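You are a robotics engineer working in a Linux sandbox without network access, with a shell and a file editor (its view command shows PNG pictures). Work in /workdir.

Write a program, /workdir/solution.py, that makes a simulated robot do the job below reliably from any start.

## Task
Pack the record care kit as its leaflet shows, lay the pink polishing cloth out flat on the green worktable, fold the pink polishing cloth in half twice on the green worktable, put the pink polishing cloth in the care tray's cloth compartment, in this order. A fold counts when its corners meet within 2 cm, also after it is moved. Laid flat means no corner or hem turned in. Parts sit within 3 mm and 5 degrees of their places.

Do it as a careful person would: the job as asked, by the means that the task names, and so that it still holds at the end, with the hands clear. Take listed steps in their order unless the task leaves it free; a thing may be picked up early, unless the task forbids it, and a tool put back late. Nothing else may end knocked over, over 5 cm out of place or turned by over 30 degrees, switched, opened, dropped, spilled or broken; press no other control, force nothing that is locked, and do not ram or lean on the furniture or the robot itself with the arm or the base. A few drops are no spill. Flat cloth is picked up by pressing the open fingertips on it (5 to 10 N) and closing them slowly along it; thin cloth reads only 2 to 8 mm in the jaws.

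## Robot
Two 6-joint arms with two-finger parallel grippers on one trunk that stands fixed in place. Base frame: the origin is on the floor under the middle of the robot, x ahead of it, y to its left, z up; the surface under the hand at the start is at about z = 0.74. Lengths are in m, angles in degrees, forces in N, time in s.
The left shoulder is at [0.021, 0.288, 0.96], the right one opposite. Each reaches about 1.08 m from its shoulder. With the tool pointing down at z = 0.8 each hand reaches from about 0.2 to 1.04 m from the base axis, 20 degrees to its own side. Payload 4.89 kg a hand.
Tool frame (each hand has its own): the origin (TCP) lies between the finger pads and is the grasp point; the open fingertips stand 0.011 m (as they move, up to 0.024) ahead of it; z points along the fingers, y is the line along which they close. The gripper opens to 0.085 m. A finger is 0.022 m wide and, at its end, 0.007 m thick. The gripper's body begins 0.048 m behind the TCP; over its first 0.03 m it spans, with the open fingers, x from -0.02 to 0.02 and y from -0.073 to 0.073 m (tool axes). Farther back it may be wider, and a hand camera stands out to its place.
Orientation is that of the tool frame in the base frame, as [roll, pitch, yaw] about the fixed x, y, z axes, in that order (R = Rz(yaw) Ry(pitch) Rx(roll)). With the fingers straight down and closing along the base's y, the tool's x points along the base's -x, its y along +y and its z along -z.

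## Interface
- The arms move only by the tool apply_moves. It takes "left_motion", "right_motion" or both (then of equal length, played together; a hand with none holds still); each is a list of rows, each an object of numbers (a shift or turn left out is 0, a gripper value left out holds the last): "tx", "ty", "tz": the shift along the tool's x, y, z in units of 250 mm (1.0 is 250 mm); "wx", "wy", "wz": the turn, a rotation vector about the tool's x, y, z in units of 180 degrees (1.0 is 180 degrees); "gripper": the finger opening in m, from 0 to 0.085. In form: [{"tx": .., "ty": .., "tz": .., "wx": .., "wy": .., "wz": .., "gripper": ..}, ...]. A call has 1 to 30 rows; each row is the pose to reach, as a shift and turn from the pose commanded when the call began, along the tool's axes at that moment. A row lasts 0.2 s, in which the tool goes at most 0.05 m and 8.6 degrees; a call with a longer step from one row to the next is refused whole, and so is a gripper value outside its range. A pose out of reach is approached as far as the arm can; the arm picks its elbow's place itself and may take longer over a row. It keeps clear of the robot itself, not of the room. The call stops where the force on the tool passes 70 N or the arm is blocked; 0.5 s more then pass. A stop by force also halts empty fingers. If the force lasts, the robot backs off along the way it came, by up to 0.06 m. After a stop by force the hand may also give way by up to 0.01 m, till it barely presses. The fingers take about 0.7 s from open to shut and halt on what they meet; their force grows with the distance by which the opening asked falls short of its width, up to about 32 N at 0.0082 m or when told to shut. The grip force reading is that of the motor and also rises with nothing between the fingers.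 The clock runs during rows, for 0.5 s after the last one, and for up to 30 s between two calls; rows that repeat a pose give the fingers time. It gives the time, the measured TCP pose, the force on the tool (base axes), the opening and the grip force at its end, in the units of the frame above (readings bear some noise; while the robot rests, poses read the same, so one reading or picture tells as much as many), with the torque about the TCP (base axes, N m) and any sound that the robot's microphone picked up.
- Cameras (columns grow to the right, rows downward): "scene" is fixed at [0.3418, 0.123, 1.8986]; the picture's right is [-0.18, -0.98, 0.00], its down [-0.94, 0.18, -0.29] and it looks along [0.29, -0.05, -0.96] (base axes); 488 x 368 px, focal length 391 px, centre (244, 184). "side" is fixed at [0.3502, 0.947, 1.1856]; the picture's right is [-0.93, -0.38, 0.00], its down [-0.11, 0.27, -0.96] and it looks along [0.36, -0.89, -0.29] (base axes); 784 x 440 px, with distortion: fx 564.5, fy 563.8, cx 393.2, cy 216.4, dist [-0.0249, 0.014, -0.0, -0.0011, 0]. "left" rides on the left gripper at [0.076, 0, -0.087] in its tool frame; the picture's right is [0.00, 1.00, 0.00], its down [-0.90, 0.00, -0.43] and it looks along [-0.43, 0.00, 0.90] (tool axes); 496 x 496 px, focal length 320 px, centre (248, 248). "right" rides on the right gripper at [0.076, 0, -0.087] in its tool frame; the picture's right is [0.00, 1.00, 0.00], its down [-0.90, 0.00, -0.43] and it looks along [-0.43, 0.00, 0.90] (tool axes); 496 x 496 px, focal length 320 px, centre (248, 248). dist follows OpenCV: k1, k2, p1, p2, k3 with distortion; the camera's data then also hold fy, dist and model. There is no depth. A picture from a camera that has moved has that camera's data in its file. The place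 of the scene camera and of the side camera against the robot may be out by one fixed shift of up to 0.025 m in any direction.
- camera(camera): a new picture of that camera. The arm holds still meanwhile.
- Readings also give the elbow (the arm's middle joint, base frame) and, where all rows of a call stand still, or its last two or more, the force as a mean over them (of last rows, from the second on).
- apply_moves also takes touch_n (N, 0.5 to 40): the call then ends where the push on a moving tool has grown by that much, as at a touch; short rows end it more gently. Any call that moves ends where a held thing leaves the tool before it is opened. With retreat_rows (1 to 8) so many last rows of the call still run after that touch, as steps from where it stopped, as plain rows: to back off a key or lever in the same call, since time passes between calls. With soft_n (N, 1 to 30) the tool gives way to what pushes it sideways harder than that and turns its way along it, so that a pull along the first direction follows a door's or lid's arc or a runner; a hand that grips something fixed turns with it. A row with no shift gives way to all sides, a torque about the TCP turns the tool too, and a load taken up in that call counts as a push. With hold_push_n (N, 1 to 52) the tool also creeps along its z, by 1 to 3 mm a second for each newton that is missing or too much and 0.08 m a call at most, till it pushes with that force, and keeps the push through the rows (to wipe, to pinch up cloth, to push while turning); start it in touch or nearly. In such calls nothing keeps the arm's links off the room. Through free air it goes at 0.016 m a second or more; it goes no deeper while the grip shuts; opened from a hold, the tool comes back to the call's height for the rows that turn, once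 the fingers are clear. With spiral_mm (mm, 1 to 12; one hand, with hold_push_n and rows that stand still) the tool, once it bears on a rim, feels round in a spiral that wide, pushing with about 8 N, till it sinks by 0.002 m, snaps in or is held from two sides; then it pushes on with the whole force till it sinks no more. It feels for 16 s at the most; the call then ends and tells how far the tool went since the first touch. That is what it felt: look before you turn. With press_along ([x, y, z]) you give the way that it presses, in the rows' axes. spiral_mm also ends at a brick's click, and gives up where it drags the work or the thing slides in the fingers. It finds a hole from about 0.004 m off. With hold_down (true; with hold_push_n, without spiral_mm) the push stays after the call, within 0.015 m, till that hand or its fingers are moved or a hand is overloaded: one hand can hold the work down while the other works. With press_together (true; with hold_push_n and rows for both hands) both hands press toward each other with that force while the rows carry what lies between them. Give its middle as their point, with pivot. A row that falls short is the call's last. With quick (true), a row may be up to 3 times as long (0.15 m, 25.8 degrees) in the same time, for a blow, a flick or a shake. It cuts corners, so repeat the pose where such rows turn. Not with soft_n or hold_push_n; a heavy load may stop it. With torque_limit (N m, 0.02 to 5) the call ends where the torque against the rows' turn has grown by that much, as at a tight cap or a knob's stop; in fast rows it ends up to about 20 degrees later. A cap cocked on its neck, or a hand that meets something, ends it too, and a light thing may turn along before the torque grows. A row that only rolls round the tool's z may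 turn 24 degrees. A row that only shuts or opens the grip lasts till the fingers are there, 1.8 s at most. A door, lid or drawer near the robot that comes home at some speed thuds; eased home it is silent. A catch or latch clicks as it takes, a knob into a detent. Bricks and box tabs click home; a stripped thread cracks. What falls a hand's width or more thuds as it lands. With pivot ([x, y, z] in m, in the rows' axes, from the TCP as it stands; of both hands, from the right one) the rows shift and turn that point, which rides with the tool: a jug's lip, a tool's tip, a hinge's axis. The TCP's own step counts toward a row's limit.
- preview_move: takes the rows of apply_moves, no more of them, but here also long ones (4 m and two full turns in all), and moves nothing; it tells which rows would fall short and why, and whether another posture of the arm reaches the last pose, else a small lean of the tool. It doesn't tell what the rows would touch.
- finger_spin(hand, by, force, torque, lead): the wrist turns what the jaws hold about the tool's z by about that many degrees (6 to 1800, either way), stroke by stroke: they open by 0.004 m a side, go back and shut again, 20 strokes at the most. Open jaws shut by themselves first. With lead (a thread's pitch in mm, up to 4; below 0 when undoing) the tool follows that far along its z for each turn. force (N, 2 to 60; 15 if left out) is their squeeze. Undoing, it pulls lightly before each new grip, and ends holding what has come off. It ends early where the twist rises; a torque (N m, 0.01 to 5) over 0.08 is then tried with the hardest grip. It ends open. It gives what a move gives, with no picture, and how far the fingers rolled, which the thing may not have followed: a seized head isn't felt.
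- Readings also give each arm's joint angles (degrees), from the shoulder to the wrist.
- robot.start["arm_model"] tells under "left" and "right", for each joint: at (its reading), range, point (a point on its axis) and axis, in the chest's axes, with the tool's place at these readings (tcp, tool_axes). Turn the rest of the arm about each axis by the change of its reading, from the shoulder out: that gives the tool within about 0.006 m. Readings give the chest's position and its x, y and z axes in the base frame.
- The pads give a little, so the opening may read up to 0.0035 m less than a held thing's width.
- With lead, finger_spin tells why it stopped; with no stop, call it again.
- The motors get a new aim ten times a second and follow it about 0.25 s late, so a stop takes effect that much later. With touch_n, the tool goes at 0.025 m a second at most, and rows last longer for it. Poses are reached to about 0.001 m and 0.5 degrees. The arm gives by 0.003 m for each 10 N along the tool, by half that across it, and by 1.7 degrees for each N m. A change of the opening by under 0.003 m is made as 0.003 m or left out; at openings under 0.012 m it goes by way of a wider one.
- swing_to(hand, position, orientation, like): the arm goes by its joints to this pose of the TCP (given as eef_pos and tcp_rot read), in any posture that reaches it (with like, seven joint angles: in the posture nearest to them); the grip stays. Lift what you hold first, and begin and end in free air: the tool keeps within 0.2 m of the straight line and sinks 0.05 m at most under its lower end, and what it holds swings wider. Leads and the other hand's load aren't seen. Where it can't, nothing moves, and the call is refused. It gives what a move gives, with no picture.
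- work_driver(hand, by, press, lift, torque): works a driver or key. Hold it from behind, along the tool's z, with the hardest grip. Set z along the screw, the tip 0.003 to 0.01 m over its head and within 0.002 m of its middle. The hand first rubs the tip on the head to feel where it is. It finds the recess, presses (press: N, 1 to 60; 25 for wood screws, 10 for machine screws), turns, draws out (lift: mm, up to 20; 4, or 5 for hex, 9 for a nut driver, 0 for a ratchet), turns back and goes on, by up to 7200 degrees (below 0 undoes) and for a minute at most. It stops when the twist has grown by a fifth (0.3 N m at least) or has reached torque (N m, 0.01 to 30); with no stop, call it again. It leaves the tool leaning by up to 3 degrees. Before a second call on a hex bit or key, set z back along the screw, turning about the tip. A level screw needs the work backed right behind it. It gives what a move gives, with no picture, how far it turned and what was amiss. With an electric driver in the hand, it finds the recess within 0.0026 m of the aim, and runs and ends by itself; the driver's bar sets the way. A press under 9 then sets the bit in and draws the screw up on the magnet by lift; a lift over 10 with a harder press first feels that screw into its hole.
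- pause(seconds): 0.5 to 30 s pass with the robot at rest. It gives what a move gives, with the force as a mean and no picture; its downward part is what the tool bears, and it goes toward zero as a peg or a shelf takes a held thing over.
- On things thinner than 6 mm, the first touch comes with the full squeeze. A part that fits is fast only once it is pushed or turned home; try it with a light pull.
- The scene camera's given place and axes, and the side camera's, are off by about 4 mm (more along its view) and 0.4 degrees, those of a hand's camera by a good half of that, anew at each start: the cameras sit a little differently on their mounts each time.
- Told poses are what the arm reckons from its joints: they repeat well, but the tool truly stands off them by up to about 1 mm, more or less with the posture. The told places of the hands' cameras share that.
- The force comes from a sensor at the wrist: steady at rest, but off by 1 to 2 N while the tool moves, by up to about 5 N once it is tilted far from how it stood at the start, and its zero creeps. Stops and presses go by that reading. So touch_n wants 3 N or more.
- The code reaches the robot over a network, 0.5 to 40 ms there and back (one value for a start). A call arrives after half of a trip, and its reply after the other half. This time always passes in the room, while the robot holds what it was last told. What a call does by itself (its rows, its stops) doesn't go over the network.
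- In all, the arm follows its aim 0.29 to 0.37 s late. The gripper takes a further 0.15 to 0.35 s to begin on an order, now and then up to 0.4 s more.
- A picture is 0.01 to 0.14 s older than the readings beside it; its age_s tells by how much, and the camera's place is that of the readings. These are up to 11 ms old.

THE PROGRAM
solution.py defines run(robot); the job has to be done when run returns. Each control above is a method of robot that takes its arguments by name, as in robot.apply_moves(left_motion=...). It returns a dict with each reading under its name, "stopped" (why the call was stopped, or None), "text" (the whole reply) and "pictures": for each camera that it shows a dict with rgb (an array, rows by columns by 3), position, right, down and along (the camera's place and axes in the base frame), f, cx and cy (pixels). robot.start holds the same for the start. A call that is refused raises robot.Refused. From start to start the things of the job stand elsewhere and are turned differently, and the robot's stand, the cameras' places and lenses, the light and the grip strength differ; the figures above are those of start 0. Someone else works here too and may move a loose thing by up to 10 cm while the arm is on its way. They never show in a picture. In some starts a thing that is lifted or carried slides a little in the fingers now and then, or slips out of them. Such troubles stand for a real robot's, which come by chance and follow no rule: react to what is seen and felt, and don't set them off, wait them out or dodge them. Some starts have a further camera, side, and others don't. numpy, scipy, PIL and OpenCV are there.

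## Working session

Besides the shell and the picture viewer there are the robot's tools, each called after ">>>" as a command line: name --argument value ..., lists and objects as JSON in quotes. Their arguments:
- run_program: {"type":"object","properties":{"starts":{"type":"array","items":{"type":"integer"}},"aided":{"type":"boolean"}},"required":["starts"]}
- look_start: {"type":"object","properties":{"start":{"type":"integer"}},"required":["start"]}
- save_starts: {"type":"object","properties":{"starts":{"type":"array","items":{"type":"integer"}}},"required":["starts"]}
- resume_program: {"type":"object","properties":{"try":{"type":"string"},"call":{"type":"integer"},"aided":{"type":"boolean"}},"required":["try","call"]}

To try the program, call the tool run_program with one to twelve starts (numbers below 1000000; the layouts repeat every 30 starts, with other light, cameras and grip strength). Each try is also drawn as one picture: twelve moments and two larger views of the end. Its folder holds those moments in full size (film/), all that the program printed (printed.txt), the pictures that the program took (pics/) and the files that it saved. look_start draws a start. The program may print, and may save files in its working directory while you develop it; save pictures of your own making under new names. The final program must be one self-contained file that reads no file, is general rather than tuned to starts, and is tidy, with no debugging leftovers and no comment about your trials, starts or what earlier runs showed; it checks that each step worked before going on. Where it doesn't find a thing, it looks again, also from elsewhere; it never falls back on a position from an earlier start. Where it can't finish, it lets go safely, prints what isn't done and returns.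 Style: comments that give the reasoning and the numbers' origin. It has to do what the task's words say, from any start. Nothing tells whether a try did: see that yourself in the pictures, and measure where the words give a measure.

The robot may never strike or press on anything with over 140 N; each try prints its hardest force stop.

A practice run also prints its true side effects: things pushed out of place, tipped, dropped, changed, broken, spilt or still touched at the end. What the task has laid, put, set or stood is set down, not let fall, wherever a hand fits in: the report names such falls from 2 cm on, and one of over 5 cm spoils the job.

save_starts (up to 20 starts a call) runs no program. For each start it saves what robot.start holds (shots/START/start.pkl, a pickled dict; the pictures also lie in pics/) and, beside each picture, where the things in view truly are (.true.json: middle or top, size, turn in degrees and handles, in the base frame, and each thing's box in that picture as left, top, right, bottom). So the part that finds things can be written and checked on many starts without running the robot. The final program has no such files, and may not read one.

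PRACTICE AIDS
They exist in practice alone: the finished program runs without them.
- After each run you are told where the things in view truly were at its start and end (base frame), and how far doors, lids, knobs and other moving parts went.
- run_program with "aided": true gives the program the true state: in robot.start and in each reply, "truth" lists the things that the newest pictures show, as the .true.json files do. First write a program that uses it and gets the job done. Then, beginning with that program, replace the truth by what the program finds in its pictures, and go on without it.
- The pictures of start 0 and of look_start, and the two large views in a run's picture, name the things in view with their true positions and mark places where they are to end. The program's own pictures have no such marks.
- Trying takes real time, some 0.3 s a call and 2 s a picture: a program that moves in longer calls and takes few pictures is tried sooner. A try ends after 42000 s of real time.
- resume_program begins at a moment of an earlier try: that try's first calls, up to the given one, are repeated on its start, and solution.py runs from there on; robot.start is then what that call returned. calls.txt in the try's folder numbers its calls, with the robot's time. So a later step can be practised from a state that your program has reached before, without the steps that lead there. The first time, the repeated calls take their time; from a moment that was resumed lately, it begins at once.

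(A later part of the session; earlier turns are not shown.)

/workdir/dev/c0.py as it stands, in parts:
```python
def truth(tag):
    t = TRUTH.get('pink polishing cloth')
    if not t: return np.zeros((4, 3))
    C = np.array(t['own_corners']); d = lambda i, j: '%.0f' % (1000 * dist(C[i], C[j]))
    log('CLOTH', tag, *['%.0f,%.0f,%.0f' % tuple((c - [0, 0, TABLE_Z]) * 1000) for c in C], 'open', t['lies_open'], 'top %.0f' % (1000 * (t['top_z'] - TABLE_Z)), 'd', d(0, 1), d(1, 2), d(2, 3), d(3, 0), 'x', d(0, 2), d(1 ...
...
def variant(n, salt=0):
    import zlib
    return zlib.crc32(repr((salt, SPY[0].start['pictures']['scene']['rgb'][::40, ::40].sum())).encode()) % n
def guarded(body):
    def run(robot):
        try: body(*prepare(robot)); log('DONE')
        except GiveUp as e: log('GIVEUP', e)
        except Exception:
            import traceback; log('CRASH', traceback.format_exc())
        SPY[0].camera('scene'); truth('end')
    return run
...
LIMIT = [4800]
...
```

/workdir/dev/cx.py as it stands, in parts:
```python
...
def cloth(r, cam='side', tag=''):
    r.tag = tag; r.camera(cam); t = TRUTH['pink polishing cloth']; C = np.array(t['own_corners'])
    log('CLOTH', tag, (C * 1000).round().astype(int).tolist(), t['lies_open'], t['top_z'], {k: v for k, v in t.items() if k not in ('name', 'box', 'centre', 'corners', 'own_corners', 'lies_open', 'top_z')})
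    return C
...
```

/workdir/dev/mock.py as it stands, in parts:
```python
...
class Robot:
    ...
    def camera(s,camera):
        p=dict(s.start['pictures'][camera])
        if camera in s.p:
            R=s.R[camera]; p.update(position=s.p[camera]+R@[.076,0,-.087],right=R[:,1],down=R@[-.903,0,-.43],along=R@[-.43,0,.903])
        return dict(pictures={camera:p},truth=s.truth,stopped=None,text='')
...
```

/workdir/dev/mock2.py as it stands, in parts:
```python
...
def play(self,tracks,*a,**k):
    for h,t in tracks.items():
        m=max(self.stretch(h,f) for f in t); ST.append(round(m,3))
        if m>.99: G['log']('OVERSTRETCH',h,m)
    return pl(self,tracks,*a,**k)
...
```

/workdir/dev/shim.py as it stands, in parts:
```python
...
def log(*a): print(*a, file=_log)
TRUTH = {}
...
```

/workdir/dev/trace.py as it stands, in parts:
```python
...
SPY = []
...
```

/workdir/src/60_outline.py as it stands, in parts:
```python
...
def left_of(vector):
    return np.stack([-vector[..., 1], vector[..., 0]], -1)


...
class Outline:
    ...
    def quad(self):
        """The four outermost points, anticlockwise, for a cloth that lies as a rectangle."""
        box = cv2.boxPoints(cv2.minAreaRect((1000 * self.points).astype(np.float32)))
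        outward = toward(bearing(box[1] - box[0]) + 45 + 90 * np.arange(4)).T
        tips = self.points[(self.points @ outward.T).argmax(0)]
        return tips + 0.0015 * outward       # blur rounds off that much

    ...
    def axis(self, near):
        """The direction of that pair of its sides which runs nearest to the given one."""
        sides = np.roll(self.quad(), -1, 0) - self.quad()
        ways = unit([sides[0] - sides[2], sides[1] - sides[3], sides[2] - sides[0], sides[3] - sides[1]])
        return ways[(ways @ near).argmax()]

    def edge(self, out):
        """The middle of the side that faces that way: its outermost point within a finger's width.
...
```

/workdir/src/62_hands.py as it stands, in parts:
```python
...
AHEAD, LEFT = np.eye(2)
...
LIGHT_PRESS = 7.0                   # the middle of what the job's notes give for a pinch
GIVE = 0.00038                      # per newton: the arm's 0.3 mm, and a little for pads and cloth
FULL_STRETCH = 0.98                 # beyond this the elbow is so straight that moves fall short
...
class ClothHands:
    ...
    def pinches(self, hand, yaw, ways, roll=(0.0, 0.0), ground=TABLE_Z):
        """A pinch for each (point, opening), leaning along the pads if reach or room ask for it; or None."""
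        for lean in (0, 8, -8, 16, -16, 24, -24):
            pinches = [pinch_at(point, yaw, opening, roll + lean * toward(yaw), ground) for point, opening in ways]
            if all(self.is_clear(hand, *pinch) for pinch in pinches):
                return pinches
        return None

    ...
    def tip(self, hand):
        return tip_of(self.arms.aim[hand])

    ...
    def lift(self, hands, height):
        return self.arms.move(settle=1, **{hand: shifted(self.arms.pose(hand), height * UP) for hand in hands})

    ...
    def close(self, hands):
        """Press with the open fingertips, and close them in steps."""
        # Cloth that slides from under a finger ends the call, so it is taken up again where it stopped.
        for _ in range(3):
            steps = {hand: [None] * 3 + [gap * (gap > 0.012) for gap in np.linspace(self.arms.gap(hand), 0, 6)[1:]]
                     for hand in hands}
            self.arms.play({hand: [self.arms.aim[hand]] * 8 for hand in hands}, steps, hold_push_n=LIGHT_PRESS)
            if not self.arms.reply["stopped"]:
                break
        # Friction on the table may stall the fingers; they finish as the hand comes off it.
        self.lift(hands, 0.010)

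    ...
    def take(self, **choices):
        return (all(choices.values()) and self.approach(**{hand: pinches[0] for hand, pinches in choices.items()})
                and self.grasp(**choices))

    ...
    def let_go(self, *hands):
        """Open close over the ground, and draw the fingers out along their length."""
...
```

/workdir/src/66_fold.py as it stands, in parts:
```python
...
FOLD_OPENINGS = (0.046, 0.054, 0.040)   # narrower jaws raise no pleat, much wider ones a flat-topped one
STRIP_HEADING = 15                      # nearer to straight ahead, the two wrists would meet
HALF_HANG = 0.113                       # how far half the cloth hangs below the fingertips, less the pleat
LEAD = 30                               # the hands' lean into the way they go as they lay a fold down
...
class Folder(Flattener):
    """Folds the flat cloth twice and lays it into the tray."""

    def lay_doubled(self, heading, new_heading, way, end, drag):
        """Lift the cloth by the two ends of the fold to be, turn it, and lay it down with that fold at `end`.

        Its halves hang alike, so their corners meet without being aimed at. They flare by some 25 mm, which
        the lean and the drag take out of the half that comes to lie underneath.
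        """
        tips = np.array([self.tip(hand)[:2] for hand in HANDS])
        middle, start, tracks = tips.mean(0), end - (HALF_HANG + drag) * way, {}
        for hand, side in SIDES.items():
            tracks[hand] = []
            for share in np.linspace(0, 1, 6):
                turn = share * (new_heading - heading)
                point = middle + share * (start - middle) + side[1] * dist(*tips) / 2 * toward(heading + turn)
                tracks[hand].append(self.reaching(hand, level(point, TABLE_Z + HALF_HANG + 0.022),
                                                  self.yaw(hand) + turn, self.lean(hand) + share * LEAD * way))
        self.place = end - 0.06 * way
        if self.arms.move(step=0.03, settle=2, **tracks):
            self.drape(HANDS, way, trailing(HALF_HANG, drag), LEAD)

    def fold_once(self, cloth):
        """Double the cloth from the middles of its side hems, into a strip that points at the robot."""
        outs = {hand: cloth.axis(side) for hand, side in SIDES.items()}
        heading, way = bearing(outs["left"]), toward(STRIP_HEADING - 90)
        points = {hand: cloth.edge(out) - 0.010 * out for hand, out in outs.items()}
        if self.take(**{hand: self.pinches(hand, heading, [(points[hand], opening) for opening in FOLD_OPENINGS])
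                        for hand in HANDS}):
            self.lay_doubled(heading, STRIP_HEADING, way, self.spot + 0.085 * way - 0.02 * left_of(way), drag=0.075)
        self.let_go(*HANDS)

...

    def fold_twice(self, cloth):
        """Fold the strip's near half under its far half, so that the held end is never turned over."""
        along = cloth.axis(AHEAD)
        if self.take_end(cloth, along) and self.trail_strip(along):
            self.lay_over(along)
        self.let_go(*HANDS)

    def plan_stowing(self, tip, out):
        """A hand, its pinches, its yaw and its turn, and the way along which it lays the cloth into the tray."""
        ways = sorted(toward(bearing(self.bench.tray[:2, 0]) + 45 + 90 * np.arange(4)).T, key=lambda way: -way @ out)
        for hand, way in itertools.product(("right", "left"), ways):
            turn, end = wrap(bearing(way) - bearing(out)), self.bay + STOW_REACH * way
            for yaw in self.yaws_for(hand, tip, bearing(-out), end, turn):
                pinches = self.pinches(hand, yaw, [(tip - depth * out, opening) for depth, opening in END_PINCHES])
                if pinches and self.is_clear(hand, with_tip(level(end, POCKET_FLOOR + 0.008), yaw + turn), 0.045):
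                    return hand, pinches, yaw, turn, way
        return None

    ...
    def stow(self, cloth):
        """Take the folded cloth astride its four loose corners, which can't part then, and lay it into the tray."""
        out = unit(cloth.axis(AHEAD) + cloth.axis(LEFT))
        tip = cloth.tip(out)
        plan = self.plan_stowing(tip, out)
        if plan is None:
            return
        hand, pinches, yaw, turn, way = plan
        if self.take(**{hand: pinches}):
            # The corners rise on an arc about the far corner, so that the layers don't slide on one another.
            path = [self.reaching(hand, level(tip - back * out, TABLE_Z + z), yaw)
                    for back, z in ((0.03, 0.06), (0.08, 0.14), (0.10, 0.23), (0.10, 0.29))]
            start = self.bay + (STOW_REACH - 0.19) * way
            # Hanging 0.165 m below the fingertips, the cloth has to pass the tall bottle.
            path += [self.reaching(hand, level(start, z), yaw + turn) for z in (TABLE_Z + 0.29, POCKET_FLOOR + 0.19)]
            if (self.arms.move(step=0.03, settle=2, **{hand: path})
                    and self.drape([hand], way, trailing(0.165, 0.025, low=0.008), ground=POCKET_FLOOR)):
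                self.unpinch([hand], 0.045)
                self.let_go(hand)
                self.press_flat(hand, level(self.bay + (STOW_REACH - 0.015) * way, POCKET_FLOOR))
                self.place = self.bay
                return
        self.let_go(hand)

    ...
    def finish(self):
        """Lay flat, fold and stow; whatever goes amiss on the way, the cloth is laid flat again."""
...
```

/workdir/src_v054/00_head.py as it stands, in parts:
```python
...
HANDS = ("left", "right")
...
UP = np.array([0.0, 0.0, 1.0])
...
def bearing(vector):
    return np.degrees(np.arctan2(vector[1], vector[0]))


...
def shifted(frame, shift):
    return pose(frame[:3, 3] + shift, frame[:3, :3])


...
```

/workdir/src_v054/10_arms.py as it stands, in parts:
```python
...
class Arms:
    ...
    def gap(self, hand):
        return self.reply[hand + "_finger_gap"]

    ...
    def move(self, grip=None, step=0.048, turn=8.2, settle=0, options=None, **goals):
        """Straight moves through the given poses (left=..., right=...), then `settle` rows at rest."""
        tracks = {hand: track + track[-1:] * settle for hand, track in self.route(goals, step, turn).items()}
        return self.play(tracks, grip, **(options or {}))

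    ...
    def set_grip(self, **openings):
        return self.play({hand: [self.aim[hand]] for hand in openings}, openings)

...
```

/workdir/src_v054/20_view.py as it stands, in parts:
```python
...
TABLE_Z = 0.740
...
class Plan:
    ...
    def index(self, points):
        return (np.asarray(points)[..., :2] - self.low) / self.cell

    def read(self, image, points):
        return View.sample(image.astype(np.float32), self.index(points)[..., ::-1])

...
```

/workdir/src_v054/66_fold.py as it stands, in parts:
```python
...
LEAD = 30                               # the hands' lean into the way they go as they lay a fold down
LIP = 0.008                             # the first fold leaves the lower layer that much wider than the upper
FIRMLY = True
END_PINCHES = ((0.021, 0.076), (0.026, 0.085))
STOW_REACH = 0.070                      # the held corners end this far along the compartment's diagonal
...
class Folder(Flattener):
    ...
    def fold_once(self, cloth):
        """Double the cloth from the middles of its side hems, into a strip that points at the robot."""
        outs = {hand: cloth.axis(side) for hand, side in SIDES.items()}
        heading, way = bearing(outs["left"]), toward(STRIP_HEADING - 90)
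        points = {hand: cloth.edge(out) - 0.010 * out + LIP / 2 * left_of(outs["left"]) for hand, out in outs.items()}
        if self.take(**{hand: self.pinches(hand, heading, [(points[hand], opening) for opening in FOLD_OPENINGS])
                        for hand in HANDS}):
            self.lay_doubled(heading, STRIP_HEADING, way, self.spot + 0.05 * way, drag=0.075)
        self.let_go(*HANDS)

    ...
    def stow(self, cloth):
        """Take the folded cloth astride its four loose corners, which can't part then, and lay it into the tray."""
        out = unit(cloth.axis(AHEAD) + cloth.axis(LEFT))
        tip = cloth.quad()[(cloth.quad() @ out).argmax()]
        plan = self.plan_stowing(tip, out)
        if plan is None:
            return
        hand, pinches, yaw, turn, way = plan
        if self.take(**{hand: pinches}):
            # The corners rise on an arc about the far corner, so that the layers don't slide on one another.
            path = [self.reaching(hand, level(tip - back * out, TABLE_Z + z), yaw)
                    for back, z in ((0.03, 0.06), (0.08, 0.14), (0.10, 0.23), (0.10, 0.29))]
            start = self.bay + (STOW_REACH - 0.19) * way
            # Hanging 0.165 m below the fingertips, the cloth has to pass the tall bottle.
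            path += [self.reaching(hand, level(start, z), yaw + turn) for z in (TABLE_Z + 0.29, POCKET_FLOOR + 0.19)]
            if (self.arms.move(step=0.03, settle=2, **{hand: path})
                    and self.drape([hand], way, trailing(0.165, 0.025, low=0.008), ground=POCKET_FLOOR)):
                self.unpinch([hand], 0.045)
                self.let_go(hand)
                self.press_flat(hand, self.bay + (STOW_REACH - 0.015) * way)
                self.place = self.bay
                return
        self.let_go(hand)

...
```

```bash
cd /workdir; cp -r src src_v055; cp src_v054/66_fold.py src/66_fold.py; python - <<'E'
import re
p='src/66_fold.py'; s=open(p).read()
s=s.replace('''LIP = 0.008                             # the first fold leaves the lower layer that much wider than the upper
FIRMLY = True
''','''WIDE_PLEAT = (0.080, 0.085, 0.074)
HEM_INSET = 0.008
''')
s=s.replace(" + LIP / 2 * left_of(outs[\"left\"])","")
s=s.replace("def lay_doubled(self, heading, new_heading, way, end, drag):","def lay_doubled(self, heading, new_heading, way, end, hang, drag):")
a=s.index("    def lay_doubled"); b=s.index("    def fold_once")
s=s[:a]+s[a:b].replace("HALF_HANG","hang")+s[b:]
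s=s.replace("self.spot + 0.05 * way, drag=0.075)","self.spot + 0.05 * way, HALF_HANG, drag=0.075)")
a=s.index("    def fold_twice"); b=s.index("    def plan_stowing")
s=s[:a]+'''    def deepen(self):
        return 0.0

    def fold_twice(self, cloth):
        """Double the strip from the middles of its long sides: its fold on the right, its hems on the left."""
        out = cloth.axis(LEFT)
        heading, way = bearing(out), left_of(out)
        hems, fold = cloth.edge(out) - HEM_INSET * out, cloth.edge(-out) + 0.009 * out
        left = self.pinches("left", heading - 180, [(hems, opening) for opening in WIDE_PLEAT])
        right = self.pinches("right", heading, [(fold, opening) for opening in WIDE_PLEAT], -5 * out)
        if self.take(left=left, right=right):
            hang = HALF_HANG - (WIDE_PLEAT[0] - FOLD_OPENINGS[0]) / 2 - self.deepen()
            self.lay_doubled(heading, heading, way, self.spot + 0.075 * way, hang, drag=0.125)
        self.let_go(*HANDS)

'''+s[b:]
s=s.replace("tip = cloth.quad()[(cloth.quad() @ out).argmax()]","tip = cloth.tip(out)")
open(p,'w').write(s)
p='src/62_hands.py'; s=open(p).read()
s=s.replace('''            steps = {hand: [None] * 3 + [gap * (gap > 0.012) for gap in np.linspace(self.arms.gap(hand), 0, 6)[1:]]
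                     for hand in hands}
            self.arms.play({hand: [self.arms.aim[hand]] * 8 for hand in hands}, steps, hold_push_n=LIGHT_PRESS)
''','''            count = max(5, round(max(map(self.arms.gap, hands)) / CLOSING_STEP))
            steps = {hand: [None] * 3 + [gap * (gap > 0.012) for gap in np.linspace(self.arms.gap(hand), 0, count + 1)[1:]]
                     for hand in hands}
            self.arms.play({hand: [self.arms.aim[hand]] * (3 + count) for hand in hands}, steps, hold_push_n=LIGHT_PRESS)
''')
s=s.replace("GIVE = 0.00038","CLOSING_STEP = 0.012\nGIVE = 0.00038")
open(p,'w').write(s)
E
cat > dev/c4.py <<'E'
LIMIT[0] = 1500
def side(): SPY[0].camera('side' if 'side' in SPY[0].start.get('pictures', {'side': 1}) else 'scene')
def gaps(self, tag): SPY[0].camera('left'); truth(tag); log('  GAPS', tag, *['%.1f' % (1000 * self.arms.gap(h)) for h in HANDS])
_ft = Folder.fold_twice
def ft(self, *a):
    global CLOSING_STEP, LIGHT_PRESS
    old = CLOSING_STEP, LIGHT_PRESS; CLOSING_STEP, LIGHT_PRESS = V.get('step', 0.010), V.get('press', 7.0)
    _ft(self, *a); LIMIT[0] = 0; CLOSING_STEP, LIGHT_PRESS = old
Folder.fold_twice = ft
def deepen(self):
    if 'regrip' not in V: return 0.0
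    self.lift(HANDS, 0.018); gaps(self, 'lifted')
    for hand in HANDS:
        frame = self.arms.aim[hand]
        self.arms.set_grip(**{hand: V['regrip']})
        self.arms.move(step=0.012, settle=1, **{hand: shifted(frame, (TABLE_Z + 0.0055 - self.tip(hand)[2]) * UP)})
        if hand == 'left': gaps(self, 'opened')
        self.arms.play({hand: [self.arms.aim[hand]] * 3}, {hand: [0.018, 0.0, 0.0]})
        gaps(self, 'regripped')
    return 0.020
Folder.deepen = deepen
V = {}
def body(r, f):
    global WIDE_PLEAT, HEM_INSET
    top = tuple(round(x, 2) for x in TRUTH['green worktable']['top'][:2])
    V.update({(0.72, -0.18): dict(w=0.080), (0.77, -0.13): dict(w=0.066), (0.72, -0.08): dict(w=0.080, press=14.0),
              (0.72, -0.13): dict(w=0.080, inset=0.016, step=0.005)}.get(top) or dict(w=0.046, regrip=(0.026, 0.036)[variant(2)]))
    WIDE_PLEAT = (V['w'],) * 2; HEM_INSET = V.get('inset', 0.008)
    log('VAR', V)
    f.survey = lambda: None
    f.finish()
run = guarded(body)
E
dev/build.sh dev/c0.py dev/c4.py; cat dev/mock2.py | head -60; timeout 200 python dev/mock2.py 13; grep -E "VAR|CRASH|Error|GIVEUP|^> |DONE" /tmp/mock/log.txt | tail
```

```text
"""Dry run of the cloth code on drawn pictures: python dev/mock2.py [start]"""
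import sys,os,runpy,numpy as np,cv2
sys.path.insert(0,'/workdir/dev'); from mock import *
n=int(sys.argv[1]) if len(sys.argv)>1 else 0; r=Robot(n); T={t['name']:t for t in r.truth}; os.makedirs('/tmp/mock',exist_ok=True); os.chdir('/tmp/mock')
G=runpy.run_path('/workdir/solution.py'); G=G['run'].__globals__
tx,ty=T['green worktable']['top'][:2]; C=np.array(T['pink polishing cloth']['own_corners'])[:,:2]
d=G['unit'](C[2]-C[3]); l=G['left_of'](d); a=C[3]; b=C[2]
shape=[np.array([a,a+.07*d-.0*l-.05*l, (a+b)/2-.04*l, b-.05*d-.05*l, b, b-.05*d+.05*l,(a+b)/2+.16*l,a+.05*d+.07*l])]
def cam(s,camera):
    p=dict(s.start['pictures'].get(camera,s.start['pictures']['scene']))
    if camera in s.p:
        R=s.R[camera]; p.update(position=s.p[camera]+R@[.076,0,-.087],right=R[:,1],down=R@[-.903,0,-.43],along=R@[-.43,0,.903])
        V=G['View'](p); im=np.zeros((496,496,3),'u1')+90
        P=V.on_plane(np.dstack(np.meshgrid(np.arange(496),np.arange(496))),.74)
        im[(P[...,0]>tx-.32)&(P[...,0]<tx+.27)&(abs(P[...,1]-ty)<.69)]=(117,136,114); im[(P[...,0]>tx-.29)&(P[...,0]<tx+.06)&(abs(P[...,1]-ty)<.2)]=(168,148,123)
        cv2.fillPoly(im,[V.project(np.insert(shape[0],2,.759 if shape[0][:,1].mean()<ty+.2 else .742,axis=1)).clip(-3000,3000).round().astype('i4')],(135,60,80)); p['rgb']=im
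    return dict(pictures={camera:p},truth=s.truth,stopped=None,text='')
Robot.camera=cam
def ts(self): self.packed=list(G["KIT"]); self.tray=G['pose']([*T['record care tray']['centre'][:2],0],G['spin'](G['UP'],T['record care tray']['yaw']))
G['Bench'].take_stock=ts; G['Bench'].track_tray=lambda s,*a: True
sq=np.array([[-1,-1],[1,-1],[1,1],[-1,1.]])
def after(cls,name,f):
    g=getattr(cls,name)
    def h(self,*a,**k): x=g(self,*a,**k); shape[0]=f(self,*a); return x
    setattr(cls,name,h)
def pulled(s,c,*a):
    a=s.landing; d=G['unit'](C[2]-a); l=G['left_of'](d); b=a+.25*d
    return np.array([a,a+.05*d-.05*l,b-.05*d-.05*l,b,b-.05*d+.05*l,(a+b)/2+.16*l,a+.05*d+.05*l])
F=G['Folder']; R=lambda a:G['spin'](G['UP'],a)[:2,:2].T; W=[0]
def wiped(s,*a): W[0]+=1; return s.spot+sq*([.118,.122] if W[0]<4 else .128)
after(F,'pull',pulled); after(F,'smooth',wiped); after(F,'spread',wiped); after(F,'fold_once',lambda s,*a:s.place+(sq*[.128,.064])@R(15)); after(F,'stow',lambda s,*a:s.place+sq*.064); after(F,'fold_twice',lambda s,*a:s.place+sq*.064@R(15))
ST=[]; pl=G['Arms'].play
def play(self,tracks,*a,**k):
    for h,t in tracks.items():
        m=max(self.stretch(h,f) for f in t); ST.append(round(m,3))
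        if m>.99: G['log']('OVERSTRETCH',h,m)
    return pl(self,tracks,*a,**k)
G['Arms'].play=play
os.environ['NOPACK']='1'; G['run'](r); print(n,'sim time',round(r.t),'max stretch',max(ST))
13 sim time 194 max stretch 0.969
> draw left,64.51,False
> spread {left,right},{left,right},[1. 0.]
> smooth [1. 0.]
> spread {left,right},{left,right},[-1. -0.]
> smooth [-1. -0.]
> fold_once 
> fold_twice 
> put_away 
> stow 
DONE
```

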